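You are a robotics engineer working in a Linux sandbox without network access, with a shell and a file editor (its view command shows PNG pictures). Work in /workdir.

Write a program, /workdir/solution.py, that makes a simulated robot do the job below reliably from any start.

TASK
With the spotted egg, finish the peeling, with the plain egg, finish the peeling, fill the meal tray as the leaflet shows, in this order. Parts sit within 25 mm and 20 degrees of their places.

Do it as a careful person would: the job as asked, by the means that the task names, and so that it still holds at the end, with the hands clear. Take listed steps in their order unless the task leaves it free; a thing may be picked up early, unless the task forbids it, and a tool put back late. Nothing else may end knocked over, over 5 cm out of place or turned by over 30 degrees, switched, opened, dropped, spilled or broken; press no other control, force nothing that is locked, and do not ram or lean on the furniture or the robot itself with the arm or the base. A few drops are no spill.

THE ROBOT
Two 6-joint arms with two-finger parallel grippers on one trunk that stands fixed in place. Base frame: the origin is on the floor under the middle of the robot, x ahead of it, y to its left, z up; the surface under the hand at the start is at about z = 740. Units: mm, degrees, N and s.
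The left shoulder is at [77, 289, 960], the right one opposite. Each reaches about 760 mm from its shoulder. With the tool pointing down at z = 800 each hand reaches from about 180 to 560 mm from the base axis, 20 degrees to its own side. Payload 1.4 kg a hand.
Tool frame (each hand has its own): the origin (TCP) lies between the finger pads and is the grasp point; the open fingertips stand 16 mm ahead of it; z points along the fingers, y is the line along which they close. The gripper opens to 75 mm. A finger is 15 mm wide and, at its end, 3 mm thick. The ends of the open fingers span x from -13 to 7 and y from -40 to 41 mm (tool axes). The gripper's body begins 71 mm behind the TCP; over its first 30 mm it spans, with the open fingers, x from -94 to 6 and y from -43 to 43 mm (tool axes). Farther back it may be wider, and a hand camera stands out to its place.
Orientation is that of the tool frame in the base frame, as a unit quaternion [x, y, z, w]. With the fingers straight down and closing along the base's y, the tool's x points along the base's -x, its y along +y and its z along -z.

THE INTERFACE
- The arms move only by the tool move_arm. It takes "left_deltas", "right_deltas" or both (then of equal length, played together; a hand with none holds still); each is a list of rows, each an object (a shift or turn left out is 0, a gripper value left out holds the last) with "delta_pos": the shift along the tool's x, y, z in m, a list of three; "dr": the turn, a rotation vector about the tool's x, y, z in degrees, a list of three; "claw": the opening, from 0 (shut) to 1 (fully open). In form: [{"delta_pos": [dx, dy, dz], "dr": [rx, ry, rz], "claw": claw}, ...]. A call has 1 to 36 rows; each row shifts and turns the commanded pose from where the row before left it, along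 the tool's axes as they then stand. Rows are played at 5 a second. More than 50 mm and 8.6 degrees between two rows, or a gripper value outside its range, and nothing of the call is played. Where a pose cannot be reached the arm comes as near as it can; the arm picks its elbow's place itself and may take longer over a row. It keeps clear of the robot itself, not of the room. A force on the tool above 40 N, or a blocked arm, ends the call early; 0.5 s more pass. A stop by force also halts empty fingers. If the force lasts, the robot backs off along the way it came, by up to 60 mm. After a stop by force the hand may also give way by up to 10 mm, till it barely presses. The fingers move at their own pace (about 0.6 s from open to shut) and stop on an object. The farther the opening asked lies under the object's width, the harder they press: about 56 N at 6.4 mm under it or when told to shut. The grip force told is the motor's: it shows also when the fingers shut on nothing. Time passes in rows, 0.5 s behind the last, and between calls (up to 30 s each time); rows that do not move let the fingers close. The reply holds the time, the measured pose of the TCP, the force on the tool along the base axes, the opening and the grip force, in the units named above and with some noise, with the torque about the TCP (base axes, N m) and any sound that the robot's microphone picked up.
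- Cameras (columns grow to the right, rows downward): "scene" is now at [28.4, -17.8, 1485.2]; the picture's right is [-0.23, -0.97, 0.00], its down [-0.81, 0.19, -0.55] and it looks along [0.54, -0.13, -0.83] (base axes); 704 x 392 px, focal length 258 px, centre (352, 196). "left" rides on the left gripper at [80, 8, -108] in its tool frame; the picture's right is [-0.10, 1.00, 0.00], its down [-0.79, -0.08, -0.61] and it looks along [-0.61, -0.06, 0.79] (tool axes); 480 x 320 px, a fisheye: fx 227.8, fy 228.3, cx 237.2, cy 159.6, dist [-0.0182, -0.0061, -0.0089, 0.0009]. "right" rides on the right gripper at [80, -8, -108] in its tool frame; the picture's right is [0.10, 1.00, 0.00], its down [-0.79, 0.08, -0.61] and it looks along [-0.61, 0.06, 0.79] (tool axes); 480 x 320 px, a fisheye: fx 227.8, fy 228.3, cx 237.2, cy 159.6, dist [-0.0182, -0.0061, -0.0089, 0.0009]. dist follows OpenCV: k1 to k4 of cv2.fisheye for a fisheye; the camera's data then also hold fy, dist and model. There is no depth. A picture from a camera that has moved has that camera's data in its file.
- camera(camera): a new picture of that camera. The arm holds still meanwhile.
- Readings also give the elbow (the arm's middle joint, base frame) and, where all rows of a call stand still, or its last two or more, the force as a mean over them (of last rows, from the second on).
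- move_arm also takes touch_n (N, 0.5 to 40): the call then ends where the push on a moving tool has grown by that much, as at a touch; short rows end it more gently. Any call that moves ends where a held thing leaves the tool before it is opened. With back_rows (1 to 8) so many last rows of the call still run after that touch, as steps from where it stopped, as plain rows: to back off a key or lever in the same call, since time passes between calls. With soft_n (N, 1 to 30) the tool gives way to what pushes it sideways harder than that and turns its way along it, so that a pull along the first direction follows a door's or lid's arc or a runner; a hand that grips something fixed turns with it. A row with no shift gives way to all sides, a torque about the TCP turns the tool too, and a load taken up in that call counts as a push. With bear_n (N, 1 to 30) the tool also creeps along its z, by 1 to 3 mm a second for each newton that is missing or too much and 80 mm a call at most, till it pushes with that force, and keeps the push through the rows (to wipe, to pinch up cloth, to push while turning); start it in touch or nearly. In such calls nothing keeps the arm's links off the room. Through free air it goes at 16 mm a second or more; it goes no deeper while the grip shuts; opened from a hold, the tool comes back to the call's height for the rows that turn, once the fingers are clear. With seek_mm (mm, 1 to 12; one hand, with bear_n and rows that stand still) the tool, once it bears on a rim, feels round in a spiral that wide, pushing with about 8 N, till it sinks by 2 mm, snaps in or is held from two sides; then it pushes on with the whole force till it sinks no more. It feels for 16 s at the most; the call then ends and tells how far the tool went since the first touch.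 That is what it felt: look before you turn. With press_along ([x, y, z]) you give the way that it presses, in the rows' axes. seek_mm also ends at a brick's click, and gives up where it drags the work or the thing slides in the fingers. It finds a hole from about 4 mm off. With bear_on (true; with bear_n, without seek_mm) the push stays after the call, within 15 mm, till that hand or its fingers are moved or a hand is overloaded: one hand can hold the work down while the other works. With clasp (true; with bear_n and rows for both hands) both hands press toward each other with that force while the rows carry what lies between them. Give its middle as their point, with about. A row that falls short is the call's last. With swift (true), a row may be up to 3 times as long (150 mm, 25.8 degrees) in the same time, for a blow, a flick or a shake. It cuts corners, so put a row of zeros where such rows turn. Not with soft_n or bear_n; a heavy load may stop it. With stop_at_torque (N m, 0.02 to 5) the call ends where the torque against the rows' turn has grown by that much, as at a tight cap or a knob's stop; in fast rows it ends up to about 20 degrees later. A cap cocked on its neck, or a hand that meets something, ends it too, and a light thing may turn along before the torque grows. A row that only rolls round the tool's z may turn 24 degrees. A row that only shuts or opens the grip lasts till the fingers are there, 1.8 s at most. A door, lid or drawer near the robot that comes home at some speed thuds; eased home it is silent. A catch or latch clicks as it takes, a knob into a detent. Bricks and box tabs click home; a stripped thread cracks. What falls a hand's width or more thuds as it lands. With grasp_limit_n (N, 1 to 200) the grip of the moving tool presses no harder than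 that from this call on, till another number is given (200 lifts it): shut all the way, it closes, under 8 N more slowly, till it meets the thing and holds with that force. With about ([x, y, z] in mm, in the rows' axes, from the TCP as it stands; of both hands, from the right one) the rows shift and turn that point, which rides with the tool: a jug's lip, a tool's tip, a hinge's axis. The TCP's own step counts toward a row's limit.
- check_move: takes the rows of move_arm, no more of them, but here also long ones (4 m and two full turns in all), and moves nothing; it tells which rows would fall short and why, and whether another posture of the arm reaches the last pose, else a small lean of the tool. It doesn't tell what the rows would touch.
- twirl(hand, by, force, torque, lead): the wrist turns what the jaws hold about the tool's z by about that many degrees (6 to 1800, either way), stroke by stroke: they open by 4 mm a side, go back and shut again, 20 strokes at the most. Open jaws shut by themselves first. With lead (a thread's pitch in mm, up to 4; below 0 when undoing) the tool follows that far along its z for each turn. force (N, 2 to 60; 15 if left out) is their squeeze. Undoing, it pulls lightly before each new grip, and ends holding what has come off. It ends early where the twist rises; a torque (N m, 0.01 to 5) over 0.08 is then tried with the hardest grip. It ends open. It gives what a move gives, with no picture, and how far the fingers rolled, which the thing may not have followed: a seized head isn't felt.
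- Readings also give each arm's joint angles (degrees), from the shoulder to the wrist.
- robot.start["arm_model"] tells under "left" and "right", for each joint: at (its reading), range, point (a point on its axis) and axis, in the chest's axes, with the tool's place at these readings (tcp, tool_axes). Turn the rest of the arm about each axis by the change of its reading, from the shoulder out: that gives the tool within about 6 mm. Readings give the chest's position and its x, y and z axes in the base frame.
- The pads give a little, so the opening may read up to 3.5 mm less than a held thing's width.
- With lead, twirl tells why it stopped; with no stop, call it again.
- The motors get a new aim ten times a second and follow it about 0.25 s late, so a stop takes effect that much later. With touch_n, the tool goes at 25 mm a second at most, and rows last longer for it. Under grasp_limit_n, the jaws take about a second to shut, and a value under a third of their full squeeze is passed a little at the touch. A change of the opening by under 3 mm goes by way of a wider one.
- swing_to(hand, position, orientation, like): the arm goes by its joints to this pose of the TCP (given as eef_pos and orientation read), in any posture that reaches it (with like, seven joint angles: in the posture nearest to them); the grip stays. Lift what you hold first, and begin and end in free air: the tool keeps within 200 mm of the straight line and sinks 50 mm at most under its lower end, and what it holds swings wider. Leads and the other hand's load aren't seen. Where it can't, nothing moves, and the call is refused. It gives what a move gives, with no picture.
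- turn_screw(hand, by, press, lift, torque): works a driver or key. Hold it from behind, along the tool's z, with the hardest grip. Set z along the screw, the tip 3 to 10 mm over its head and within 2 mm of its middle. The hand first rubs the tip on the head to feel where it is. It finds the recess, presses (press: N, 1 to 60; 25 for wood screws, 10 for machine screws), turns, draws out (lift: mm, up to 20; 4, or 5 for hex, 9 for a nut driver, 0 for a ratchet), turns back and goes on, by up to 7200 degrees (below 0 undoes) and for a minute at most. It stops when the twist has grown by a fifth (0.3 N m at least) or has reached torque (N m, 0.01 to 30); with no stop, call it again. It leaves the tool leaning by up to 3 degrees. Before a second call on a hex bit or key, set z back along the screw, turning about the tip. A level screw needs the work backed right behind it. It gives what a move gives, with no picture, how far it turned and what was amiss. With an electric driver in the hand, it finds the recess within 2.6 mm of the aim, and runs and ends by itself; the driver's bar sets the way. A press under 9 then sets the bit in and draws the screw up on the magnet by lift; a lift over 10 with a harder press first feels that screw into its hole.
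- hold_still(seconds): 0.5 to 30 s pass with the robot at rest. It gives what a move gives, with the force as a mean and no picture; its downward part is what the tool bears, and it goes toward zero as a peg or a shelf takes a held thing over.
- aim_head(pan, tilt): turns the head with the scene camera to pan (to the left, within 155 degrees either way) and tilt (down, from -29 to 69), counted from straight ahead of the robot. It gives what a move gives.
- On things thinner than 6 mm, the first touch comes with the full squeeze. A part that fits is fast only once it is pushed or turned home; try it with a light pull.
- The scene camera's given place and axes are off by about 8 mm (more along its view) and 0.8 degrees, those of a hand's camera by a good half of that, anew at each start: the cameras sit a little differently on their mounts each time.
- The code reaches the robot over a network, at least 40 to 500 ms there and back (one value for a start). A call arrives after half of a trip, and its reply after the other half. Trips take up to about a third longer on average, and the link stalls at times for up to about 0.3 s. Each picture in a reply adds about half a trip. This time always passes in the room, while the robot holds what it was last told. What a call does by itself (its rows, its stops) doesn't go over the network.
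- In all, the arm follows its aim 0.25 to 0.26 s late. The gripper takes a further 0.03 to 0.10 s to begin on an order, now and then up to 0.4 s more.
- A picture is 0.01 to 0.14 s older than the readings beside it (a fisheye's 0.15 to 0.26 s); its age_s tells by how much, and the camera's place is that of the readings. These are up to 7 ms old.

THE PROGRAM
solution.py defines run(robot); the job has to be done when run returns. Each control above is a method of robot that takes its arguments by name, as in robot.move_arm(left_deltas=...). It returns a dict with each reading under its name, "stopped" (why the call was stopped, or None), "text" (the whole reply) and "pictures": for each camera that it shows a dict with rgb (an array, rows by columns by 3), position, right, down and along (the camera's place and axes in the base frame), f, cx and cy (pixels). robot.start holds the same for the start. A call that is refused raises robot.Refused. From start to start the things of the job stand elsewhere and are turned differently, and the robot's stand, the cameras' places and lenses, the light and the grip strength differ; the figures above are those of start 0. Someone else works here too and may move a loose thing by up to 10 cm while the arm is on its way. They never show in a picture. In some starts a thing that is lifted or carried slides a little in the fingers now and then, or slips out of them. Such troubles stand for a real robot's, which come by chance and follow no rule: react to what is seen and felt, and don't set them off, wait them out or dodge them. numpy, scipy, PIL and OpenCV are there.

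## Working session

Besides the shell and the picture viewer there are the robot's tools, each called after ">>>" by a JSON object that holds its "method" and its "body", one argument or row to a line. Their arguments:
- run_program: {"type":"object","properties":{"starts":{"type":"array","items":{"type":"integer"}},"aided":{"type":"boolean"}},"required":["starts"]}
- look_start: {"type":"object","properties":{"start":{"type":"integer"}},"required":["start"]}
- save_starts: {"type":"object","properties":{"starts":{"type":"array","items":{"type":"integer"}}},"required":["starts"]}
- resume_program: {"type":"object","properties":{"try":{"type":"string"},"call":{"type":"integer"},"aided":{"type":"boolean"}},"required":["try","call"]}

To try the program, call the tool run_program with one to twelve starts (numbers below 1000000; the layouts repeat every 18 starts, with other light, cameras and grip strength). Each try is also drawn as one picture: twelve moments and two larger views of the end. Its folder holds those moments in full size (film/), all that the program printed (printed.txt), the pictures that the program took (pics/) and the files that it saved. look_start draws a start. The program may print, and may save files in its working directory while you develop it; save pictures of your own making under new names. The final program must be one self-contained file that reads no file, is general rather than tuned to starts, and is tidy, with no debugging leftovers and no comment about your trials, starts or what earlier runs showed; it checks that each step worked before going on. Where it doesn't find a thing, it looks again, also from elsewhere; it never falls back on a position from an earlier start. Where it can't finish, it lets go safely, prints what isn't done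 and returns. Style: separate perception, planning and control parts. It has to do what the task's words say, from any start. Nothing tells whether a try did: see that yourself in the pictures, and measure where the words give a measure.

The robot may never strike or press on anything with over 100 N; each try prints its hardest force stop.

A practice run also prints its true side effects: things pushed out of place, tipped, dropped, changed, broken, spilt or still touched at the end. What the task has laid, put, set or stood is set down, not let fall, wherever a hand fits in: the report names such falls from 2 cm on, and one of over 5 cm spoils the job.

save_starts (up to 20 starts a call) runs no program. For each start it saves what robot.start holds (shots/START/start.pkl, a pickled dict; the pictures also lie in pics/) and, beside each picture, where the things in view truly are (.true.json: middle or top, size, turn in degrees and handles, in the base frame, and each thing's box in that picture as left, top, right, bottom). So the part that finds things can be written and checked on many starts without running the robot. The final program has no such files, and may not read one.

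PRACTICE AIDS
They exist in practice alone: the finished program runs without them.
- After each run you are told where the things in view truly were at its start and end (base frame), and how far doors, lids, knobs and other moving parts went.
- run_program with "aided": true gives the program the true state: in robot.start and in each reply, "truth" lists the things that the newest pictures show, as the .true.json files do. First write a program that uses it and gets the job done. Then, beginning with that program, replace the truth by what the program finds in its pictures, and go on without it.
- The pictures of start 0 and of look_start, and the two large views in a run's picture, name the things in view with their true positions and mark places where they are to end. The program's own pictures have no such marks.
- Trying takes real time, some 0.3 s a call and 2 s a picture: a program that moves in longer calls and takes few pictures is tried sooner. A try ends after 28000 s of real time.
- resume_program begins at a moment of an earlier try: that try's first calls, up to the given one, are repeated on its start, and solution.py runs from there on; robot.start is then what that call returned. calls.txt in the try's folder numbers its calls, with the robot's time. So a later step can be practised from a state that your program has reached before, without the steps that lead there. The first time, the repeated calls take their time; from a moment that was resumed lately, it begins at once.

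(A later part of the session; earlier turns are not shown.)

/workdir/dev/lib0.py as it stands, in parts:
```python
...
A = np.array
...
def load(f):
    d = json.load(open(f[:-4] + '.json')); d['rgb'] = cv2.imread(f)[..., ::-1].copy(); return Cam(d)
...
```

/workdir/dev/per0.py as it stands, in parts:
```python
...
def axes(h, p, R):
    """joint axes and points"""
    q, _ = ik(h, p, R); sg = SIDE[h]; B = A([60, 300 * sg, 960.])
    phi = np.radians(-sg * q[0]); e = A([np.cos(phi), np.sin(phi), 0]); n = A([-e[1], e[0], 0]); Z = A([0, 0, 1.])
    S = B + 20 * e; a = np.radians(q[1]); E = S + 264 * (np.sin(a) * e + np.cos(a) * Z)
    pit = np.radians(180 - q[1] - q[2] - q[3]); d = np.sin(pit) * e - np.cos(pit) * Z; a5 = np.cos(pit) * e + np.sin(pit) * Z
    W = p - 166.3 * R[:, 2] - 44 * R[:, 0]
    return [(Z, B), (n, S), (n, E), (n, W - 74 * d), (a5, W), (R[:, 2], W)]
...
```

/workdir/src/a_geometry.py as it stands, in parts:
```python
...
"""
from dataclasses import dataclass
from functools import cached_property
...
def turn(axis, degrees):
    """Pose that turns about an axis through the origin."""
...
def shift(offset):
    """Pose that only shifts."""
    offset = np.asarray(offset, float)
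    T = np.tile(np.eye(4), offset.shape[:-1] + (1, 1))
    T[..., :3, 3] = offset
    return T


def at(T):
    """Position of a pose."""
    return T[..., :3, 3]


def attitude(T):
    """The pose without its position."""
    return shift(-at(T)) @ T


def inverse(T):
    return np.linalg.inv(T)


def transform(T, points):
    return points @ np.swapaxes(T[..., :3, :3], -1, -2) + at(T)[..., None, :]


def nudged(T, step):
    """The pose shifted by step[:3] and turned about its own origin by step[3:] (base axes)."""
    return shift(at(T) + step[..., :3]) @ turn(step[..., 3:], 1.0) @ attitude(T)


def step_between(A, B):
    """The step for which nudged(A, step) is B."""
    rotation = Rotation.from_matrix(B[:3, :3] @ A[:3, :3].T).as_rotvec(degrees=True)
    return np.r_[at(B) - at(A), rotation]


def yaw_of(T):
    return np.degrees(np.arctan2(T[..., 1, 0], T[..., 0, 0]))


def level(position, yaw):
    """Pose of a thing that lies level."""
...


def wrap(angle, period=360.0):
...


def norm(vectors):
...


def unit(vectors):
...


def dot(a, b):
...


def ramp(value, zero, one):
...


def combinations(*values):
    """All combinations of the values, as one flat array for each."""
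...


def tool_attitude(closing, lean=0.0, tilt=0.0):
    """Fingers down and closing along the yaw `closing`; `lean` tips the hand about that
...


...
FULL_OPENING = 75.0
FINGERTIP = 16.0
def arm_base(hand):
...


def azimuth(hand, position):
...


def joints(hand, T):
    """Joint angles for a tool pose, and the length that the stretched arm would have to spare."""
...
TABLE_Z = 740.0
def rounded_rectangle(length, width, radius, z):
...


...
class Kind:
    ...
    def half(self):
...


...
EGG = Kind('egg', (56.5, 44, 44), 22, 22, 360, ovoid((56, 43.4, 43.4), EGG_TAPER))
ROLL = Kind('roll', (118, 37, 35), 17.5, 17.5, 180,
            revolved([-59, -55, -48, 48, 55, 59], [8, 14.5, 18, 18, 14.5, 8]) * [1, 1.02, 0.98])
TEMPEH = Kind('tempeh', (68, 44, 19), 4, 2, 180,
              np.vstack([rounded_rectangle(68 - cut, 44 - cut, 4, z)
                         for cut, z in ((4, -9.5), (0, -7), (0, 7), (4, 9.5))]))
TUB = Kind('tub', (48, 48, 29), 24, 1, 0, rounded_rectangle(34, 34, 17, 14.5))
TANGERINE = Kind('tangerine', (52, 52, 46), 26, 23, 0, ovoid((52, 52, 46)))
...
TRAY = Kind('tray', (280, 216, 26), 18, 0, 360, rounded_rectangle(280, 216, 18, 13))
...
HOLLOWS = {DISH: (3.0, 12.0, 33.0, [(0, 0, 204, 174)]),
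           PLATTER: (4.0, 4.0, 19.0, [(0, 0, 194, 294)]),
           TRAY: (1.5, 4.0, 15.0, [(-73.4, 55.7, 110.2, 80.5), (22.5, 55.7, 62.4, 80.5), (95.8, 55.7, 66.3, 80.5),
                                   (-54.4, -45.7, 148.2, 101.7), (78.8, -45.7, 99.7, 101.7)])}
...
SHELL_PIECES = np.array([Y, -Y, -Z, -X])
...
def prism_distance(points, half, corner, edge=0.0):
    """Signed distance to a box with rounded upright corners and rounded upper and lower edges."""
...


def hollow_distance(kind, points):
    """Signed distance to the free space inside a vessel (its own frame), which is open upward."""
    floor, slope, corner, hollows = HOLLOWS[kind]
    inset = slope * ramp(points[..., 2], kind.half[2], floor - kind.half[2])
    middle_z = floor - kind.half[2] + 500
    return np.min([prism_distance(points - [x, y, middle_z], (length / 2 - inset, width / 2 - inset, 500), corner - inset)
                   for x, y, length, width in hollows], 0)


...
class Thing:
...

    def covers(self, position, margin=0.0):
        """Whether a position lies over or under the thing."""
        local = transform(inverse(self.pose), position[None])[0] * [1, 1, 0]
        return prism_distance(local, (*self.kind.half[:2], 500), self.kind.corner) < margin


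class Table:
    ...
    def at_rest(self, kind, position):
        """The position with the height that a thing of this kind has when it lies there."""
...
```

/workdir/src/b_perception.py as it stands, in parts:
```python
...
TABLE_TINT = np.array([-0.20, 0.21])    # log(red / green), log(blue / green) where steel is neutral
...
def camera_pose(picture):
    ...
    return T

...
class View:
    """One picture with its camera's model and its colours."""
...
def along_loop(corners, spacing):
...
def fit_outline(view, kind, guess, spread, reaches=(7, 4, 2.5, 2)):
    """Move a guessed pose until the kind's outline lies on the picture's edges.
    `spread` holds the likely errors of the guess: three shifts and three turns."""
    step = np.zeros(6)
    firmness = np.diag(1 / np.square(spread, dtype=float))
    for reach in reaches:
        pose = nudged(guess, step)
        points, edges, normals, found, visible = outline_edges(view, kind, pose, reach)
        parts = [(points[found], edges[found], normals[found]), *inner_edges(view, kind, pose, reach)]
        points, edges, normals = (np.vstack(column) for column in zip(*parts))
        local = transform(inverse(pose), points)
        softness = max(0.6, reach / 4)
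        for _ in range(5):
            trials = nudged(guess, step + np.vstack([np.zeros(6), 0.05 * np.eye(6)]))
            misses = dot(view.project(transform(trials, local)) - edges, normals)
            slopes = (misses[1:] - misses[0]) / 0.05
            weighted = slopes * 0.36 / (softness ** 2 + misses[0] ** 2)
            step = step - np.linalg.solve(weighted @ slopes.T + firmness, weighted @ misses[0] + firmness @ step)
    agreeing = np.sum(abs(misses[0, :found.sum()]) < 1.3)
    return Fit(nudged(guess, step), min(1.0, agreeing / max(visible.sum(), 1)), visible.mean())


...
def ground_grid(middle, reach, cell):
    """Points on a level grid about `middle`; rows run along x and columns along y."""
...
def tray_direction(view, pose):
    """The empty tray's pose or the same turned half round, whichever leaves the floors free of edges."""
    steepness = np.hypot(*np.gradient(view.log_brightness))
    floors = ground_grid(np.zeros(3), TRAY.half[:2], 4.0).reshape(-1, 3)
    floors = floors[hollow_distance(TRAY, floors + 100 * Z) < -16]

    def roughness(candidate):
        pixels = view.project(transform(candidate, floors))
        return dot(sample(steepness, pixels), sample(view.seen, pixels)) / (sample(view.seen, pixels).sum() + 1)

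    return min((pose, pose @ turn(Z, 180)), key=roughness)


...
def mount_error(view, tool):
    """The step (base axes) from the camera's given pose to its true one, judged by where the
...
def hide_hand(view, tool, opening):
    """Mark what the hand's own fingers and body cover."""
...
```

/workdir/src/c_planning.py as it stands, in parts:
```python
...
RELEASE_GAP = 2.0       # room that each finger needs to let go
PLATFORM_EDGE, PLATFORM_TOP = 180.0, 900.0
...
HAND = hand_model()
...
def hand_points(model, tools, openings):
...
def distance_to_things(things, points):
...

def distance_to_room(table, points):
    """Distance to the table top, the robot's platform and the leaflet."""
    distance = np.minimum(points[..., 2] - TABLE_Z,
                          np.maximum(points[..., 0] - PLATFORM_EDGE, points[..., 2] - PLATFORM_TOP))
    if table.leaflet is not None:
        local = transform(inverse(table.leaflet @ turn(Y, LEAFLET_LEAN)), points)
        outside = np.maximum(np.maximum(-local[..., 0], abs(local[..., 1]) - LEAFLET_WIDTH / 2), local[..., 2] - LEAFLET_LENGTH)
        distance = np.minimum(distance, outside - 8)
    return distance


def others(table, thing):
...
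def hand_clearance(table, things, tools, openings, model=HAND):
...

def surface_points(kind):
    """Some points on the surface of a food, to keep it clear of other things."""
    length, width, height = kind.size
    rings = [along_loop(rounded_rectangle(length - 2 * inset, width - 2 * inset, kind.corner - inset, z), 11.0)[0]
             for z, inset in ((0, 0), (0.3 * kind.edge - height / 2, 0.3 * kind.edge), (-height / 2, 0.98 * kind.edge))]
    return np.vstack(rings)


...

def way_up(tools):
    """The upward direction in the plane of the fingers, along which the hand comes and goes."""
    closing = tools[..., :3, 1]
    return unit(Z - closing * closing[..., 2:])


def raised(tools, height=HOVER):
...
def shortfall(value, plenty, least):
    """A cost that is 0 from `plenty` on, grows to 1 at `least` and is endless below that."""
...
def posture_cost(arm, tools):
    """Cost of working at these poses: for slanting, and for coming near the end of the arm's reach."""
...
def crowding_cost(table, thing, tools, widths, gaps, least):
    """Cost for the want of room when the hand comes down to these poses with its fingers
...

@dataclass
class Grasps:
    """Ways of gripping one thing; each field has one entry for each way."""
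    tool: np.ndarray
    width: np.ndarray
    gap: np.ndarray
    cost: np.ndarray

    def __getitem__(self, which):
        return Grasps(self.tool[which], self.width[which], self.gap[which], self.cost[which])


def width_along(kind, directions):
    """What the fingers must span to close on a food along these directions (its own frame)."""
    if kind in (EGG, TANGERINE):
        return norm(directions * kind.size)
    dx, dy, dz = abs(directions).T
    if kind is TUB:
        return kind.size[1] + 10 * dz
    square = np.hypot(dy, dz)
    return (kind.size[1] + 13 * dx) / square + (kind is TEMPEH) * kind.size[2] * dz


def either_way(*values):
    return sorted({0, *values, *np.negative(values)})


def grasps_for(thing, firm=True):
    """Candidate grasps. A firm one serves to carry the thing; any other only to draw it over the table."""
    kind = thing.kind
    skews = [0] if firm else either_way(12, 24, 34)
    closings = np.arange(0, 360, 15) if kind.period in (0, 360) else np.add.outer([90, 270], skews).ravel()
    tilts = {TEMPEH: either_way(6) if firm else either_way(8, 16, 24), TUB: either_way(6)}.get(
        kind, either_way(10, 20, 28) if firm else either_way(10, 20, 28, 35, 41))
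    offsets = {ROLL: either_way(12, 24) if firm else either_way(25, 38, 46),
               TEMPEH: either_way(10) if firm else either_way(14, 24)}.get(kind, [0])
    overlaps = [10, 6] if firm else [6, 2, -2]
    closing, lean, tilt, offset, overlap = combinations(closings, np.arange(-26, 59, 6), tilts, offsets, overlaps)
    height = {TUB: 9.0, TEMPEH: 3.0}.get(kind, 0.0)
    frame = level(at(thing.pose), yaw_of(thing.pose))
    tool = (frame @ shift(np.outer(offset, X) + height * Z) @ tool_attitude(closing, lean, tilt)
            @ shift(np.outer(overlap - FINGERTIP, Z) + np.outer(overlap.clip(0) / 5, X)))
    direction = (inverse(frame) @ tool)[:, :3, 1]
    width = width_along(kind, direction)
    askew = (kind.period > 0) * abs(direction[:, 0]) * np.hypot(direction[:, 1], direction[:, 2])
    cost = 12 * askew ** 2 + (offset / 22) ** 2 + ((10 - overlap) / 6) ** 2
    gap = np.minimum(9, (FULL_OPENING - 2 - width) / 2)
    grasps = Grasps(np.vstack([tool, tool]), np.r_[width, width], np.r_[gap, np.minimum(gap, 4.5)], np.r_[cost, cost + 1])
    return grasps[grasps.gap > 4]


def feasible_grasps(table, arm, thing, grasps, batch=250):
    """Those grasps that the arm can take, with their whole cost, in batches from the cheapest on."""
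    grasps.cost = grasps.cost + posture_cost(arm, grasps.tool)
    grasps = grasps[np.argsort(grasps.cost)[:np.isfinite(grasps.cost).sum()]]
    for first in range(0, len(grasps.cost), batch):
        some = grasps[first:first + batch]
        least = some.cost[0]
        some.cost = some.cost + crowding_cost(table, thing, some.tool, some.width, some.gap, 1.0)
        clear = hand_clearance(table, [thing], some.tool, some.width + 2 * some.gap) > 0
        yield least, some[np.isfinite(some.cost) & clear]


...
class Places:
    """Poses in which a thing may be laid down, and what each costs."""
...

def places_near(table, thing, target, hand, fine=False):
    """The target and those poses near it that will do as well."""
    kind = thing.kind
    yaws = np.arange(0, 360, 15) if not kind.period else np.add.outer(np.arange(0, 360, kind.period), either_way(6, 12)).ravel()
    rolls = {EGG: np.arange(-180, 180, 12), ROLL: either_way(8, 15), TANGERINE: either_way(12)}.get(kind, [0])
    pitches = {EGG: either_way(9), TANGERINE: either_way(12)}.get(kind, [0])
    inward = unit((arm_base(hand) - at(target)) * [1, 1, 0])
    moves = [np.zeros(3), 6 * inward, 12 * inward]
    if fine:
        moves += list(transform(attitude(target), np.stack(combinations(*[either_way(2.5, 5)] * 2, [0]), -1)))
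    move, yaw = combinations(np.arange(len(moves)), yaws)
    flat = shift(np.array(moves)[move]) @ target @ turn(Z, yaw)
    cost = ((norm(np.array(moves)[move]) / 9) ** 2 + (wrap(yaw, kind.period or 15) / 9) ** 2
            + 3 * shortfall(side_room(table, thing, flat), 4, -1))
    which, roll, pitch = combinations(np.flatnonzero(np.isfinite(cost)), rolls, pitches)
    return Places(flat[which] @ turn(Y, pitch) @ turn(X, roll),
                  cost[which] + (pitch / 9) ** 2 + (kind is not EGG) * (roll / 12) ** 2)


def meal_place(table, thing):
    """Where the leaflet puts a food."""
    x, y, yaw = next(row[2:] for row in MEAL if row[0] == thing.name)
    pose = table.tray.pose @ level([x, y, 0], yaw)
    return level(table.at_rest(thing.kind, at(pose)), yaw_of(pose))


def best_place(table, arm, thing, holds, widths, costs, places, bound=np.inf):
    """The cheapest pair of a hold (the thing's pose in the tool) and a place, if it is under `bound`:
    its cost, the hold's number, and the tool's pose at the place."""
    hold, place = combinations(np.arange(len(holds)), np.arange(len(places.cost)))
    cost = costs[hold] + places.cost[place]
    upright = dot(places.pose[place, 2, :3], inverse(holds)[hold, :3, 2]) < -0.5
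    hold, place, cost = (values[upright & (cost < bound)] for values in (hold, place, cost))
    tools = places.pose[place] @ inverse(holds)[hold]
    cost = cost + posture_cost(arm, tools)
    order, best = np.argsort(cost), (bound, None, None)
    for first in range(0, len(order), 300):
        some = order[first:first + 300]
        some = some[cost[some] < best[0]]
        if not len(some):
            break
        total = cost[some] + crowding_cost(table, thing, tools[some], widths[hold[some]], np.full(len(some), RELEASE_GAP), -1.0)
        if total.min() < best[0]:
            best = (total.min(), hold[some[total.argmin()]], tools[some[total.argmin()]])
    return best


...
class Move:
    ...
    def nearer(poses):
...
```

```bash
cd /workdir && python - <<'EOF'
b=open('src/b_perception.py').read()
b=b.replace("weighted = slopes * 0.36 / (softness ** 2 + misses[0] ** 2)","weighted = slopes * min(0.4, 12 / (len(points) + 1)) / (softness ** 2 + misses[0] ** 2)")
open('src/b_perception.py','w').write(b)
c=open('src/c_planning.py').read()
i=c.index("def surface_points"); j=c.index("def way_up")
c=c[:i]+'''def ring_round(kind, height):
    """Points round a food (its own frame) at a height above its underside."""
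    inset = kind.edge - np.sqrt(kind.edge ** 2 - max(kind.edge - height, 0) ** 2)
    ring = rounded_rectangle(*(2 * (kind.half[:2] - inset)), kind.corner - inset, height - kind.half[2])
    return along_loop(ring, 11.0)[0]


def side_room(table, thing, poses):
    """Room beside a food that lies at each of these poses."""
    ring = np.vstack([ring_round(thing.kind, height) for height in (8, thing.kind.half[2] + 2)])
    points = transform(level(at(poses), yaw_of(poses)), ring)
    things = others(table, thing)
    room = distance_to_things([other for other in things if other.kind not in HOLLOWS], points)
    for vessel in (other for other in things if other.kind in HOLLOWS):
        room = np.minimum(room, vessel.distance(points, floor=False))
    return room.min(-1)


'''+c[j:]
i=c.index("def grasps_for"); j=c.index("def feasible_grasps")
c=c[:i]+'''def tools_at(thing, closing, lean, tilt, overlap, offset=0.0, height=0.0):
    """Tool poses whose fingertips reach `overlap` past a point of a thing, and the widths that they span.
    The point lies `offset` along the thing and `height` above its middle."""
    frame = level(at(thing.pose), yaw_of(thing.pose))
    tools = (frame @ shift(np.outer(offset, X) + np.outer(height, Z)) @ tool_attitude(closing, lean, tilt)
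             @ shift(np.outer(overlap - FINGERTIP, Z) + np.outer(np.clip(overlap / 5, 0, 3), X)))
    return tools, width_along(thing.kind, (inverse(frame) @ tools)[:, :3, 1])


def with_gaps(tools, widths, costs):
    """Grasps with a generous and with a tight gap between the open fingers and the thing."""
    gaps = np.minimum(9, (FULL_OPENING - 2 - widths) / 2)
    grasps = Grasps(np.vstack([tools, tools]), np.r_[widths, widths], np.r_[gaps, np.minimum(gaps, 4.5)], np.r_[costs, costs + 1])
    return grasps[grasps.gap > 4]


def grasps_for(thing, firm=True):
    """Candidate grasps. A firm one serves to carry the thing; any other only to draw it nearer."""
    kind = thing.kind
    skews = [0] if firm else either_way(12, 24, 34, 44)
    closings = np.arange(0, 360, 15) if kind.period in (0, 360) else np.add.outer([90, 270], skews).ravel()
    if kind in (TEMPEH, TUB):
        tilts, heights = [0] if firm else either_way(8, 16, 24), kind.half[2] - np.array([6.5, 4])
    else:
        tilts, heights = either_way(10, 20, 28) if firm else either_way(10, 20, 28, 35, 41), [0] if firm else [0, 4]
    offsets = {ROLL: either_way(12, 24) if firm else either_way(25, 38, 46),
               TEMPEH: either_way(10) if firm else either_way(14, 24)}.get(kind, [0])
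    leans = np.arange(-25, 54, 6) if firm else np.r_[-7:36:7, 40:57:3]
    closing, lean, tilt, overlap, offset, height = combinations(
        closings, leans, tilts, [10, 6] if firm else [6, 2, -2], offsets, heights)
    tools, widths = tools_at(thing, closing, lean, tilt, overlap, offset, height)
    lengthwise = abs(dot(tools[:, :3, 1], thing.pose[:3, 0])) * (kind.period > 0)
    return with_gaps(tools, widths, 12 * lengthwise ** 2 * (1 - lengthwise ** 2) + (offset / 22) ** 2
                     + ((10 - overlap) / 6) ** 2 + (height - heights[0]) / 3)


def angle_between(A, B):
    return np.degrees(np.arccos(np.clip((np.sum(A[..., :3, :3] * B[..., :3, :3], (-1, -2)) - 1) / 2, -1, 1)))


'''+c[j:]
c=c.replace('''    grasps.cost = grasps.cost + posture_cost(arm, grasps.tool)
    grasps = grasps[np.argsort(grasps.cost)[:np.isfinite(grasps.cost).sum()]]
''','''    costs = grasps.cost + posture_cost(arm, grasps.tool)
    grasps = replace(grasps, cost=costs)[np.argsort(costs)[:np.isfinite(costs).sum()]]
''')
i=c.index("def places_near"); j=c.index("def meal_place")
c=c[:i]+'''def with_slants(kind, poses, costs):
    """Places at these level poses, with the slants at which a kind may be let go."""
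    rolls = {EGG: np.arange(-180, 180, 12), ROLL: either_way(8, 15), TANGERINE: either_way(12), TEMPEH: either_way(7)}
    pitches = {EGG: either_way(9), TANGERINE: either_way(12)}
    which, roll, pitch = combinations(np.flatnonzero(np.isfinite(costs)), rolls.get(kind, [0]), pitches.get(kind, [0]))
    slant = {EGG: 0, TEMPEH: 1 / 6}.get(kind, 1 / 12)
    return Places(poses[which] @ turn(Y, pitch) @ turn(X, roll), costs[which] + (pitch / 9) ** 2 + (slant * roll) ** 2)


def places_near(table, thing, target, hand, fine=False):
    """The target and those poses near it that will do as well."""
    kind = thing.kind
    yaws = np.arange(0, 360, 15) if not kind.period else np.add.outer(np.arange(0, 360, kind.period), either_way(6, 12)).ravel()
    inward = unit((arm_base(hand) - at(target)) * [1, 1, 0])
    moves = np.outer([0, 6, 12], inward)
    if fine:
        moves = np.vstack([moves, transform(attitude(target), np.stack(combinations(*[either_way(2.5, 5)] * 2, [0]), -1))])
    move, yaw = combinations(np.arange(len(moves)), yaws)
    poses = shift(moves[move]) @ target @ turn(Z, yaw)
    return with_slants(kind, poses, (norm(moves[move]) / 9) ** 2 + (wrap(yaw, kind.period or 15) / 9) ** 2
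                       + 3 * shortfall(side_room(table, thing, poses), 4, -1))


'''+c[j:]
i=c.index("def best_place")
c=c[:i]+'''@dataclass
class Move:
    """A way for one arm to grip a thing and to lay it down."""
    arm: object
    grasp: Grasps
    place: np.ndarray       # the tool's pose when the thing is down
    cost: float


def best_place(table, arm, thing, grasps, places, bound=np.inf):
    """The cheapest move with one of these grasps to one of these places, if it costs less than `bound`."""
    move = None
    for some in np.array_split(np.argsort(grasps.cost), 1 + len(grasps.cost) * len(places.cost) // 30000):
        grasp, place = combinations(some, np.arange(len(places.cost)))
        holds = inverse(thing.pose) @ grasps.tool
        cost = grasps.cost[grasp] + places.cost[place]
        worthwhile = (cost < bound) & (dot(places.pose[place, 2, :3], holds[grasp, :3, 2]) < -0.45)
        grasp, place, cost = grasp[worthwhile], place[worthwhile], cost[worthwhile]
        tools = places.pose[place] @ holds[grasp]
        cost = cost + posture_cost(arm, tools)
        for batch in np.array_split(np.argsort(cost), 1 + len(cost) // 300):
            batch = batch[cost[batch] < bound]
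            if not len(batch):
                break
            total = cost[batch] + crowding_cost(table, thing, tools[batch], grasps.width[grasp[batch]], RELEASE_GAP, -1.0)
            if total.min() < bound:
                best = batch[total.argmin()]
                move, bound = Move(arm, grasps[grasp[best]], tools[best], total.min()), total.min() - 0.2
    return move


def plan_move(table, arm, thing, grasps, places, bound=np.inf):
    """The cheapest move of a thing from where it lies to one of the places, or None."""
    move = None
    for least, some in feasible_grasps(table, arm, thing, grasps):
        if not len(places.cost) or least + places.cost.min() >= bound:
            break
        move = best_place(table, arm, thing, some, places, bound) or move
        bound = bound if move is None else move.cost - 0.3
    return move


def cheapest(arms, plan):
    """The cheapest of the moves that plan(arm, bound) gives, or None."""
    best = None
    for arm in arms:
        best = plan(arm, np.inf if best is None else best.cost) or best
    return best


def free_places(table, thing, positions, yaws, cost_of, most=120):
    """The cheapest level poses among these at which a food can lie by itself outside the tray, and their costs."""
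    positions = np.array([table.at_rest(thing.kind, position) for position in positions.reshape(-1, 3)
                          if not table.tray.covers(position) and (thing.kind is EGG or not table.dish.covers(position))])
    which, yaw = combinations(np.arange(len(positions)), yaws)
    poses = level(positions[which], yaw)
    around = distance_to_room(table, transform(poses, ring_round(thing.kind, 8)), top=False).min(-1)
    cost = 3 * shortfall(np.minimum(side_room(table, thing, poses), around), 35, 4)
    poses, cost = poses[np.isfinite(cost)], cost[np.isfinite(cost)]
    cost = cost + cost_of(poses)
    keep = np.argsort(cost)[:min(most, np.isfinite(cost).sum())]
    return poses[keep], cost[keep]


def relay_places(table, arms, thing, target):
    """Free places at which one of the arms could grip a thing in the way that its target calls for."""
    grasps = grasps_for(thing)
    grasps = grasps[hand_points(HAND, grasps.tool, grasps.width + 9)[..., 2].__sub__(HAND[:, 4]).min(-1)
                    > at(thing.pose)[2] - thing.kind.half[2] + 1.5]
    last = cheapest(arms, lambda arm, bound: best_place(
        table, arm, thing, grasps, places_near(table, thing, target, arm.hand), bound))
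    if last is None:
        return None
    hold = inverse(level(at(thing.pose), yaw_of(thing.pose))) @ last.grasp.tool

    def cost_of(poses):
        cost = posture_cost(last.arm, poses @ hold) + norm(at(poses) - at(thing.pose)) / 150
        cost[norm((at(poses) - arm_base(last.arm.hand))[:, :2]) > 520] += 3
        some = np.argsort(cost)[:1500]
        crowding = np.full(len(cost), np.inf)
        crowding[some] = crowding_cost(table, thing, poses[some] @ hold, np.full(len(some), last.grasp.width), 9.0, 1.0)
        return cost + crowding

    positions = ground_grid(np.array([470.0, -60, 0]), (190, 450), 35)
    return with_slants(thing.kind, *free_places(table, thing, positions, yaw_of(thing.pose) + np.arange(0, 360, 20), cost_of))


def nearer_places(table, arm, thing):
    """Free places close by at which a far thing would be easier for an arm to grip."""
    def strain(poses):
        across = abs(np.sin(np.radians(yaw_of(poses) - azimuth(arm.hand, at(poses))))) * (thing.kind.period > 0)
        return norm((at(poses) - arm_base(arm.hand))[..., :2]) + 90 * across

    def cost_of(poses):
        return 6 * shortfall(strain(thing.pose) - strain(poses), 130, 15) + norm(at(poses) - at(thing.pose)) / 60

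    yaws = yaw_of(thing.pose) + np.arange(-90, 91, 15)
    return with_slants(thing.kind, *free_places(table, thing, ground_grid(at(thing.pose), 180, 15), yaws, cost_of, 300))


# ---------------------------------------------------------------- peeling

RUB_FROM, RUB_TO = 4.0, 14.0    # how far the fingertips reach past the egg's middle before and after a rub


def pieces_touched(egg, tools):
    """How surely the pads meet each piece of shell, from 0 to 1."""
    cosine = abs(tools[..., :3, 1] @ egg.pose[:3, :3] @ SHELL_PIECES.T)
    return ramp(np.degrees(np.arccos(cosine.clip(0, 1))), 42, 18)


def plan_rub(table, arm, egg, pending):
    """The grasp, at the lower end of its stroke, that best rubs the pending pieces of shell; or None."""
    closing, lean, tilt = combinations(np.add.outer(np.arange(0, 360, 90), either_way(10)).ravel(),
                                       np.arange(-10, 27, 4), either_way(5, 10))
    tools, widths = tools_at(egg, closing, lean, tilt, np.full(len(lean), RUB_TO))
    touched = pieces_touched(egg, tools)[:, pending]
    costs = (wrap(closing, 90) / 10) ** 2 + (lean / 14) ** 2 + (tilt / 8) ** 2 + 5 * (3 - touched.sum(1))
    grasps = with_gaps(tools, widths, np.where(touched.max(1) > 0.45, costs, np.inf))
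    return min((some[some.cost.argmin()] for _, some in feasible_grasps(table, arm, egg, grasps) if len(some.cost)),
               key=lambda grasp: grasp.cost, default=None)


def rubbing_places(table, arm, egg, pending, loose):
    """Roomy places in the dish, clear of loose shell, with the egg rolled so that a pending piece is on its flank."""
    def cost_of(poses):
        on_shell = sum((ramp(norm((at(poses) - piece)[:, :2]), 36, 10) for piece in loose), np.zeros(len(poses)))
        radial = wrap(yaw_of(poses) - azimuth(arm.hand, at(poses)), 180)
        far = ramp(norm((at(poses) - arm_base(arm.hand))[:, :2]), 480, 540)
        return 2 * on_shell + (radial / 40) ** 2 + far + norm(at(poses) - at(egg.pose)) / 100

    positions = ground_grid(at(table.dish.pose), 66, 11)
    positions = positions[[[table.dish.covers(position, -40) for position in row] for row in positions]]
    poses, costs = free_places(table, egg, positions, yaw_of(egg.pose) + np.arange(-90, 91, 15), cost_of, 40)
    which, roll = combinations(np.arange(len(costs)), np.arange(-180, 180, 6))
    poses = poses[which] @ turn(X, roll)
    off_level = np.degrees(np.arcsin(abs(poses[:, 2, :3] @ SHELL_PIECES[pending].T).clip(0, 1))).min(1)
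    return Places(poses, costs[which] + (off_level / 13) ** 2)


# ---------------------------------------------------------------- paths

def waypoint(hand, tool):
    """A tool pose as azimuth, radius, height, closing direction against the azimuth, tilt and lean."""
    closing, tilt, lean = Rotation.from_matrix((tool @ turn(Y, 180))[:3, :3]).as_euler('ZXY', degrees=True)
    swing, offset = azimuth(hand, at(tool)), at(tool) - arm_base(hand)
    return np.array([swing, norm(offset[:2]), at(tool)[2], wrap(closing - swing), tilt, -lean])


def pose_at(hand, waypoints):
    swing, radius, z, closing, tilt, lean = waypoints.T
    position = np.c_[radius * np.cos(np.radians(swing)), radius * np.sin(np.radians(swing)), z] + arm_base(hand) * [1, 1, 0]
    return shift(position) @ tool_attitude(swing + closing + 90, lean, tilt)


def eased(length):
    """Shares of a leg for its rows, starting and ending softly; `length` is in full-speed rows."""
    share = np.linspace(0, 1, 2 + int(1.5 * length))[1:]
    return share * share * (3 - 2 * share)


def straight(start, goal, pace):
    """Rows along a straight line, of at most `pace` mm each."""
    step = step_between(start, goal)
    return nudged(start, np.outer(eased(max(norm(step[:3]) / pace, norm(step[3:]) / min(7, pace / 3))), step))


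def arc(hand, start, goal, pull, pace):
    """Rows that swing round the arm's base from one waypoint to another, drawn in by `pull` half way."""
    def poses(share):
        return pose_at(hand, start + np.outer(share, goal - start) - np.outer(np.sin(np.pi * share) * pull, np.eye(6)[1]))

    probe = poses(np.linspace(0, 1, 21))
    fastest = max(norm(np.diff(at(probe), axis=0)).max() / pace, angle_between(probe[:-1], probe[1:]).max() / min(7.5, pace / 5))
    return poses(eased(20 * fastest))


def plan_path(table, arm, goal, opening, load=None):
    """Rows from the arm's pose to a goal, over the things between, and no higher than need be.
    `load` is the thing in the hand."""
    things = others(table, load)
    pace, wanted = (45, 22) if load is None else (30, 9)

    def clearance(tools):
        room = hand_clearance(table, things, tools, np.full(len(tools), opening))
        if load is not None:
            points = np.vstack([ring_round(load.kind, height) for height in (1, 8, load.kind.half[2])])
            points = transform(tools @ inverse(arm.pose) @ level(at(load.pose), yaw_of(load.pose)), points)
            room = np.minimum(room, np.minimum(distance_to_things(things, points), distance_to_room(table, points)).min(-1))
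        return room

    first, last = waypoint(arm.hand, arm.pose), waypoint(arm.hand, goal)
    ends = np.stack([arm.pose, goal])
    end_room, spare = clearance(ends), min(0.0, arm.reach_margin(ends).min()) - 0.5
    options = []
    for rise, pull in sorted(zip(*combinations([0, 15, 35, 65, 110, 170], [0, 40, 100, 180])), key=lambda o: o[0] + o[1] / 4):
        corners = [np.r_[end[:2], max(end[2], min(first[2], last[2]) + rise), end[3:]] for end in (first, last)]
        rows = np.vstack([arc(arm.hand, a, b, drawn_in, pace) for a, b, drawn_in in
                          ((first, corners[0], 0), (*corners, pull), (corners[1], last, 0)) if norm(b - a) > 0.01] or [goal[None]])
        needed = np.min(end_room[:, None] - 2 + 0.15 * norm(at(rows) - at(ends)[:, None]), 0).clip(max=wanted)
        lack = max(0, np.max(needed - clearance(rows))) + 3 * max(0, spare - arm.reach_margin(rows).min())
        if lack == 0:
            return rows
        options.append((lack, len(options), rows))
    return min(options)[2]
'''
c=c.replace('''    grasps = grasps[hand_points(HAND, grasps.tool, grasps.width + 9)[..., 2].__sub__(HAND[:, 4]).min(-1)
                    > at(thing.pose)[2] - thing.kind.half[2] + 1.5]
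''','''    lowest = (hand_points(HAND, grasps.tool, grasps.width + 18)[..., 2] - HAND[:, 4]).min(-1)
    grasps = grasps[lowest > at(thing.pose)[2] - thing.kind.half[2] + 1.5]
''')
c=c.replace('''def distance_to_room(table, points):
    """Distance to the table top, the robot's platform and the leaflet."""
    distance = np.minimum(points[..., 2] - TABLE_Z,
                          np.maximum(points[..., 0] - PLATFORM_EDGE, points[..., 2] - PLATFORM_TOP))
''','''def distance_to_room(table, points, top=True):
    """Distance to the robot's platform, the leaflet and the table top."""
    distance = np.maximum(points[..., 0] - PLATFORM_EDGE, points[..., 2] - PLATFORM_TOP)
    if top:
        distance = np.minimum(distance, points[..., 2] - TABLE_Z)
''')
open('src/c_planning.py','w').write(c)
a=open('src/a_geometry.py').read()
a=a.replace("from dataclasses import dataclass","from dataclasses import dataclass, replace")
i=a.index("def hollow_distance"); j=a.index("    def covers")
a=a[:i]+'''def hollow_distance(kind, points, floor=True):
    """Signed distance to the free space inside a vessel (its own frame), which is open upward."""
    thickness, slope, corner, hollows = HOLLOWS[kind]
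    inset = slope * ramp(points[..., 2], kind.half[2], thickness - kind.half[2])
    middle_z = thickness - kind.half[2] + 500 if floor else 0
    return np.min([prism_distance(points - [x, y, middle_z], (length / 2 - inset, width / 2 - inset, 500), corner - inset)
                   for x, y, length, width in hollows], 0)


@dataclass(eq=False)
class Thing:
    name: str
    kind: Kind
    pose: np.ndarray = None

    def distance(self, points, floor=True):
        """Signed distance from points to the thing's surface; of a vessel, with or without its floor."""
        local = transform(inverse(self.pose), points)
        outside = prism_distance(local, self.kind.half, self.kind.corner, self.kind.edge)
        if self.kind in HOLLOWS:
            near = outside < 40
            outside[near] = np.maximum(outside[near], -hollow_distance(self.kind, local[near], floor))
        return outside

'''+a[j:]
a=a.replace("hollow_distance(TRAY, floors + 100 * Z)","hollow_distance(TRAY, floors, floor=False)")
open('src/a_geometry.py','w').write(a)
EOF
cat > src/d_control.py <<'EOF'

# ======================================================================
# Control
# ======================================================================

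class Setback(Exception):
    """A step did not go as planned; the job looks again and retries."""


class Arm:
    """One arm with its gripper and camera. Its poses are true ones: the readings with `bias` added."""

    def __init__(self, robot, hand):
        self.robot, self.hand = robot, hand
        self.bias = np.zeros(6)
        self.calibrated = False
        self.mounts = []            # measured errors of the camera's place on the hand
        self.tint = TABLE_TINT
        self._take(robot.start)
        self.command = self.reading
        self.trim = np.zeros(6)     # what the command must be ahead of the pose, for sag and friction

    def _take(self, reply):
        self.reading = shift(reply[self.hand + '_eef_pos'])
        self.reading[:3, :3] = Rotation.from_quat(reply[self.hand + '_orientation']).as_matrix()
        self.opening = reply[self.hand + '_opening']
        self.reply = reply

    @property
    def pose(self):
        return nudged(self.reading, self.bias)

    def reach_margin(self, tools):
        return reach_margin(self.hand, nudged(tools, -self.bias))

    def _within_reach(self, commands):
        inward = unit((arm_base(self.hand) - at(commands)) * [1, 1, 0])
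        for _ in range(25):
            commands = shift(inward * (joints(self.hand, commands)[1] < 0.3)[:, None]) @ commands
        return commands

    def _play(self, commands, opening=None, **options):
        """Send a row for each commanded pose."""
        rows, before = [], self.command
        for command in commands:
            step = step_between(np.eye(4), inverse(before) @ command)
            count = int(max(norm(step[:3]) / 49, norm(step[3:]) / 8.4)) + 1
            for pose in nudged(np.eye(4), np.outer(np.arange(count), step / count)):
                rows.append({'delta_pos': (pose[:3, :3].T @ step[:3] / count / 1000).tolist(), 'dr': (step[3:] / count).tolist()})
            before = command
        if opening is not None:
            rows[0]['claw'] = float(np.clip(opening / FULL_OPENING, 0, 1))
        for first in range(0, len(rows), 36):
            reply = self.robot.move_arm(**{self.hand + '_deltas': rows[first:first + 36]}, **options)
            self._take(reply)
            if reply['stopped'] or 'out of reach' in reply['text']:
                self.command, self.trim = self.reading, np.zeros(6)
                raise Setback(f"the {self.hand} arm stopped: {reply['stopped'] or 'out of reach'}")
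        self.command = commands[-1]

    def follow(self, path, opening=None, rest=0):
        """Follow a path of poses, then stand still for `rest` rows."""
        commands = self._within_reach(nudged(nudged(path, -self.bias), self.trim))
        self._play(np.vstack([commands, np.repeat(commands[-1:], rest, 0)]), opening)

    def take_up_slack(self):
        """Carry the present lag of the arm over to the moves that follow."""
        self.trim = step_between(self.reading, self.command)

    def go(self, goal, pace, opening=None, rest=0):
        """Go straight to a pose."""
        aimed = nudged(nudged(self.command, -self.trim), self.bias)
        self.follow(straight(aimed, goal, pace), opening, rest)

    def settle(self, goal, tolerance=1.3, axes=(1, 1, 1)):
        """Correct the command until the tool is at a pose, along the given base axes."""
        for _ in range(3):
            miss = step_between(self.pose, goal) * np.r_[axes, 1, 1, 1]
            if norm(miss[:3]) < tolerance:
                return
            self.trim = (self.trim + 0.9 * miss).clip([-14] * 3 + [-4] * 3, [14] * 3 + [4] * 3)
            self.go(goal, 8)

    def come_down(self, goal, opening=None):
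        """Come down on a pose from above it, and correct the aim on the way."""
        self.take_up_slack()
        height = dot(at(self.pose) - at(goal), way_up(goal))
        if norm(at(raised(goal, height)) - at(self.pose)) > 3 or angle_between(self.pose, goal) > 3:
            self.go(raised(goal, max(height, 30)), 15, opening)
        self.go(raised(goal, 28), 15, opening)
        self.settle(raised(goal, 28), 2.0, (1, 1, 0))
        self.take_up_slack()
        self.go(goal, 9)

    def set_fingers(self, opening, rows=3):
        self._play([self.command] * rows, opening)

    def grip(self, force):
        """Shut the fingers with a force, and wait until they stand still."""
        self._play([self.command] * 2, 0, grasp_limit_n=force)
        for _ in range(5):
            before = self.opening
            self._play([self.command] * 2)
            if abs(self.opening - before) < 0.6:
                return

    def unload(self, trim):
        """Command the present pose with a trim that was right in free air, so that the hand presses on nothing."""
        self.trim = step_between(self.reading, self.command)
        self.trim, here = trim, self.pose
        self.go(here, 12)

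    def look(self):
        """A view of the hand's camera, with the hand itself marked as hidden."""
        picture = self.robot.camera(camera=self.hand)['pictures'][self.hand]
        view = View(picture, camera_pose(picture), self.tint)
        self.tint = view.tint
        mount = inverse(self.reading) @ view.pose
        if len(self.mounts) < 5 and self.opening > FULL_OPENING - 1.5:
            error = mount_error(view, self.reading)
            if error is not None:
                self.mounts.append(step_between(mount, inverse(self.reading) @ nudged(view.pose, error)))
        view.pose = self.pose @ nudged(mount, np.median(self.mounts or [np.zeros(6)], 0))
        hide_hand(view, self.pose, self.opening)
        return view

    def correct(self, step):
        """Add a measured error to the bias; returns the change that this makes to all that the camera saw."""
        before = self.pose
        self.bias = step_between(self.reading, nudged(before, step))
        return self.pose @ inverse(before)
EOF
```

```text
(no output)
```

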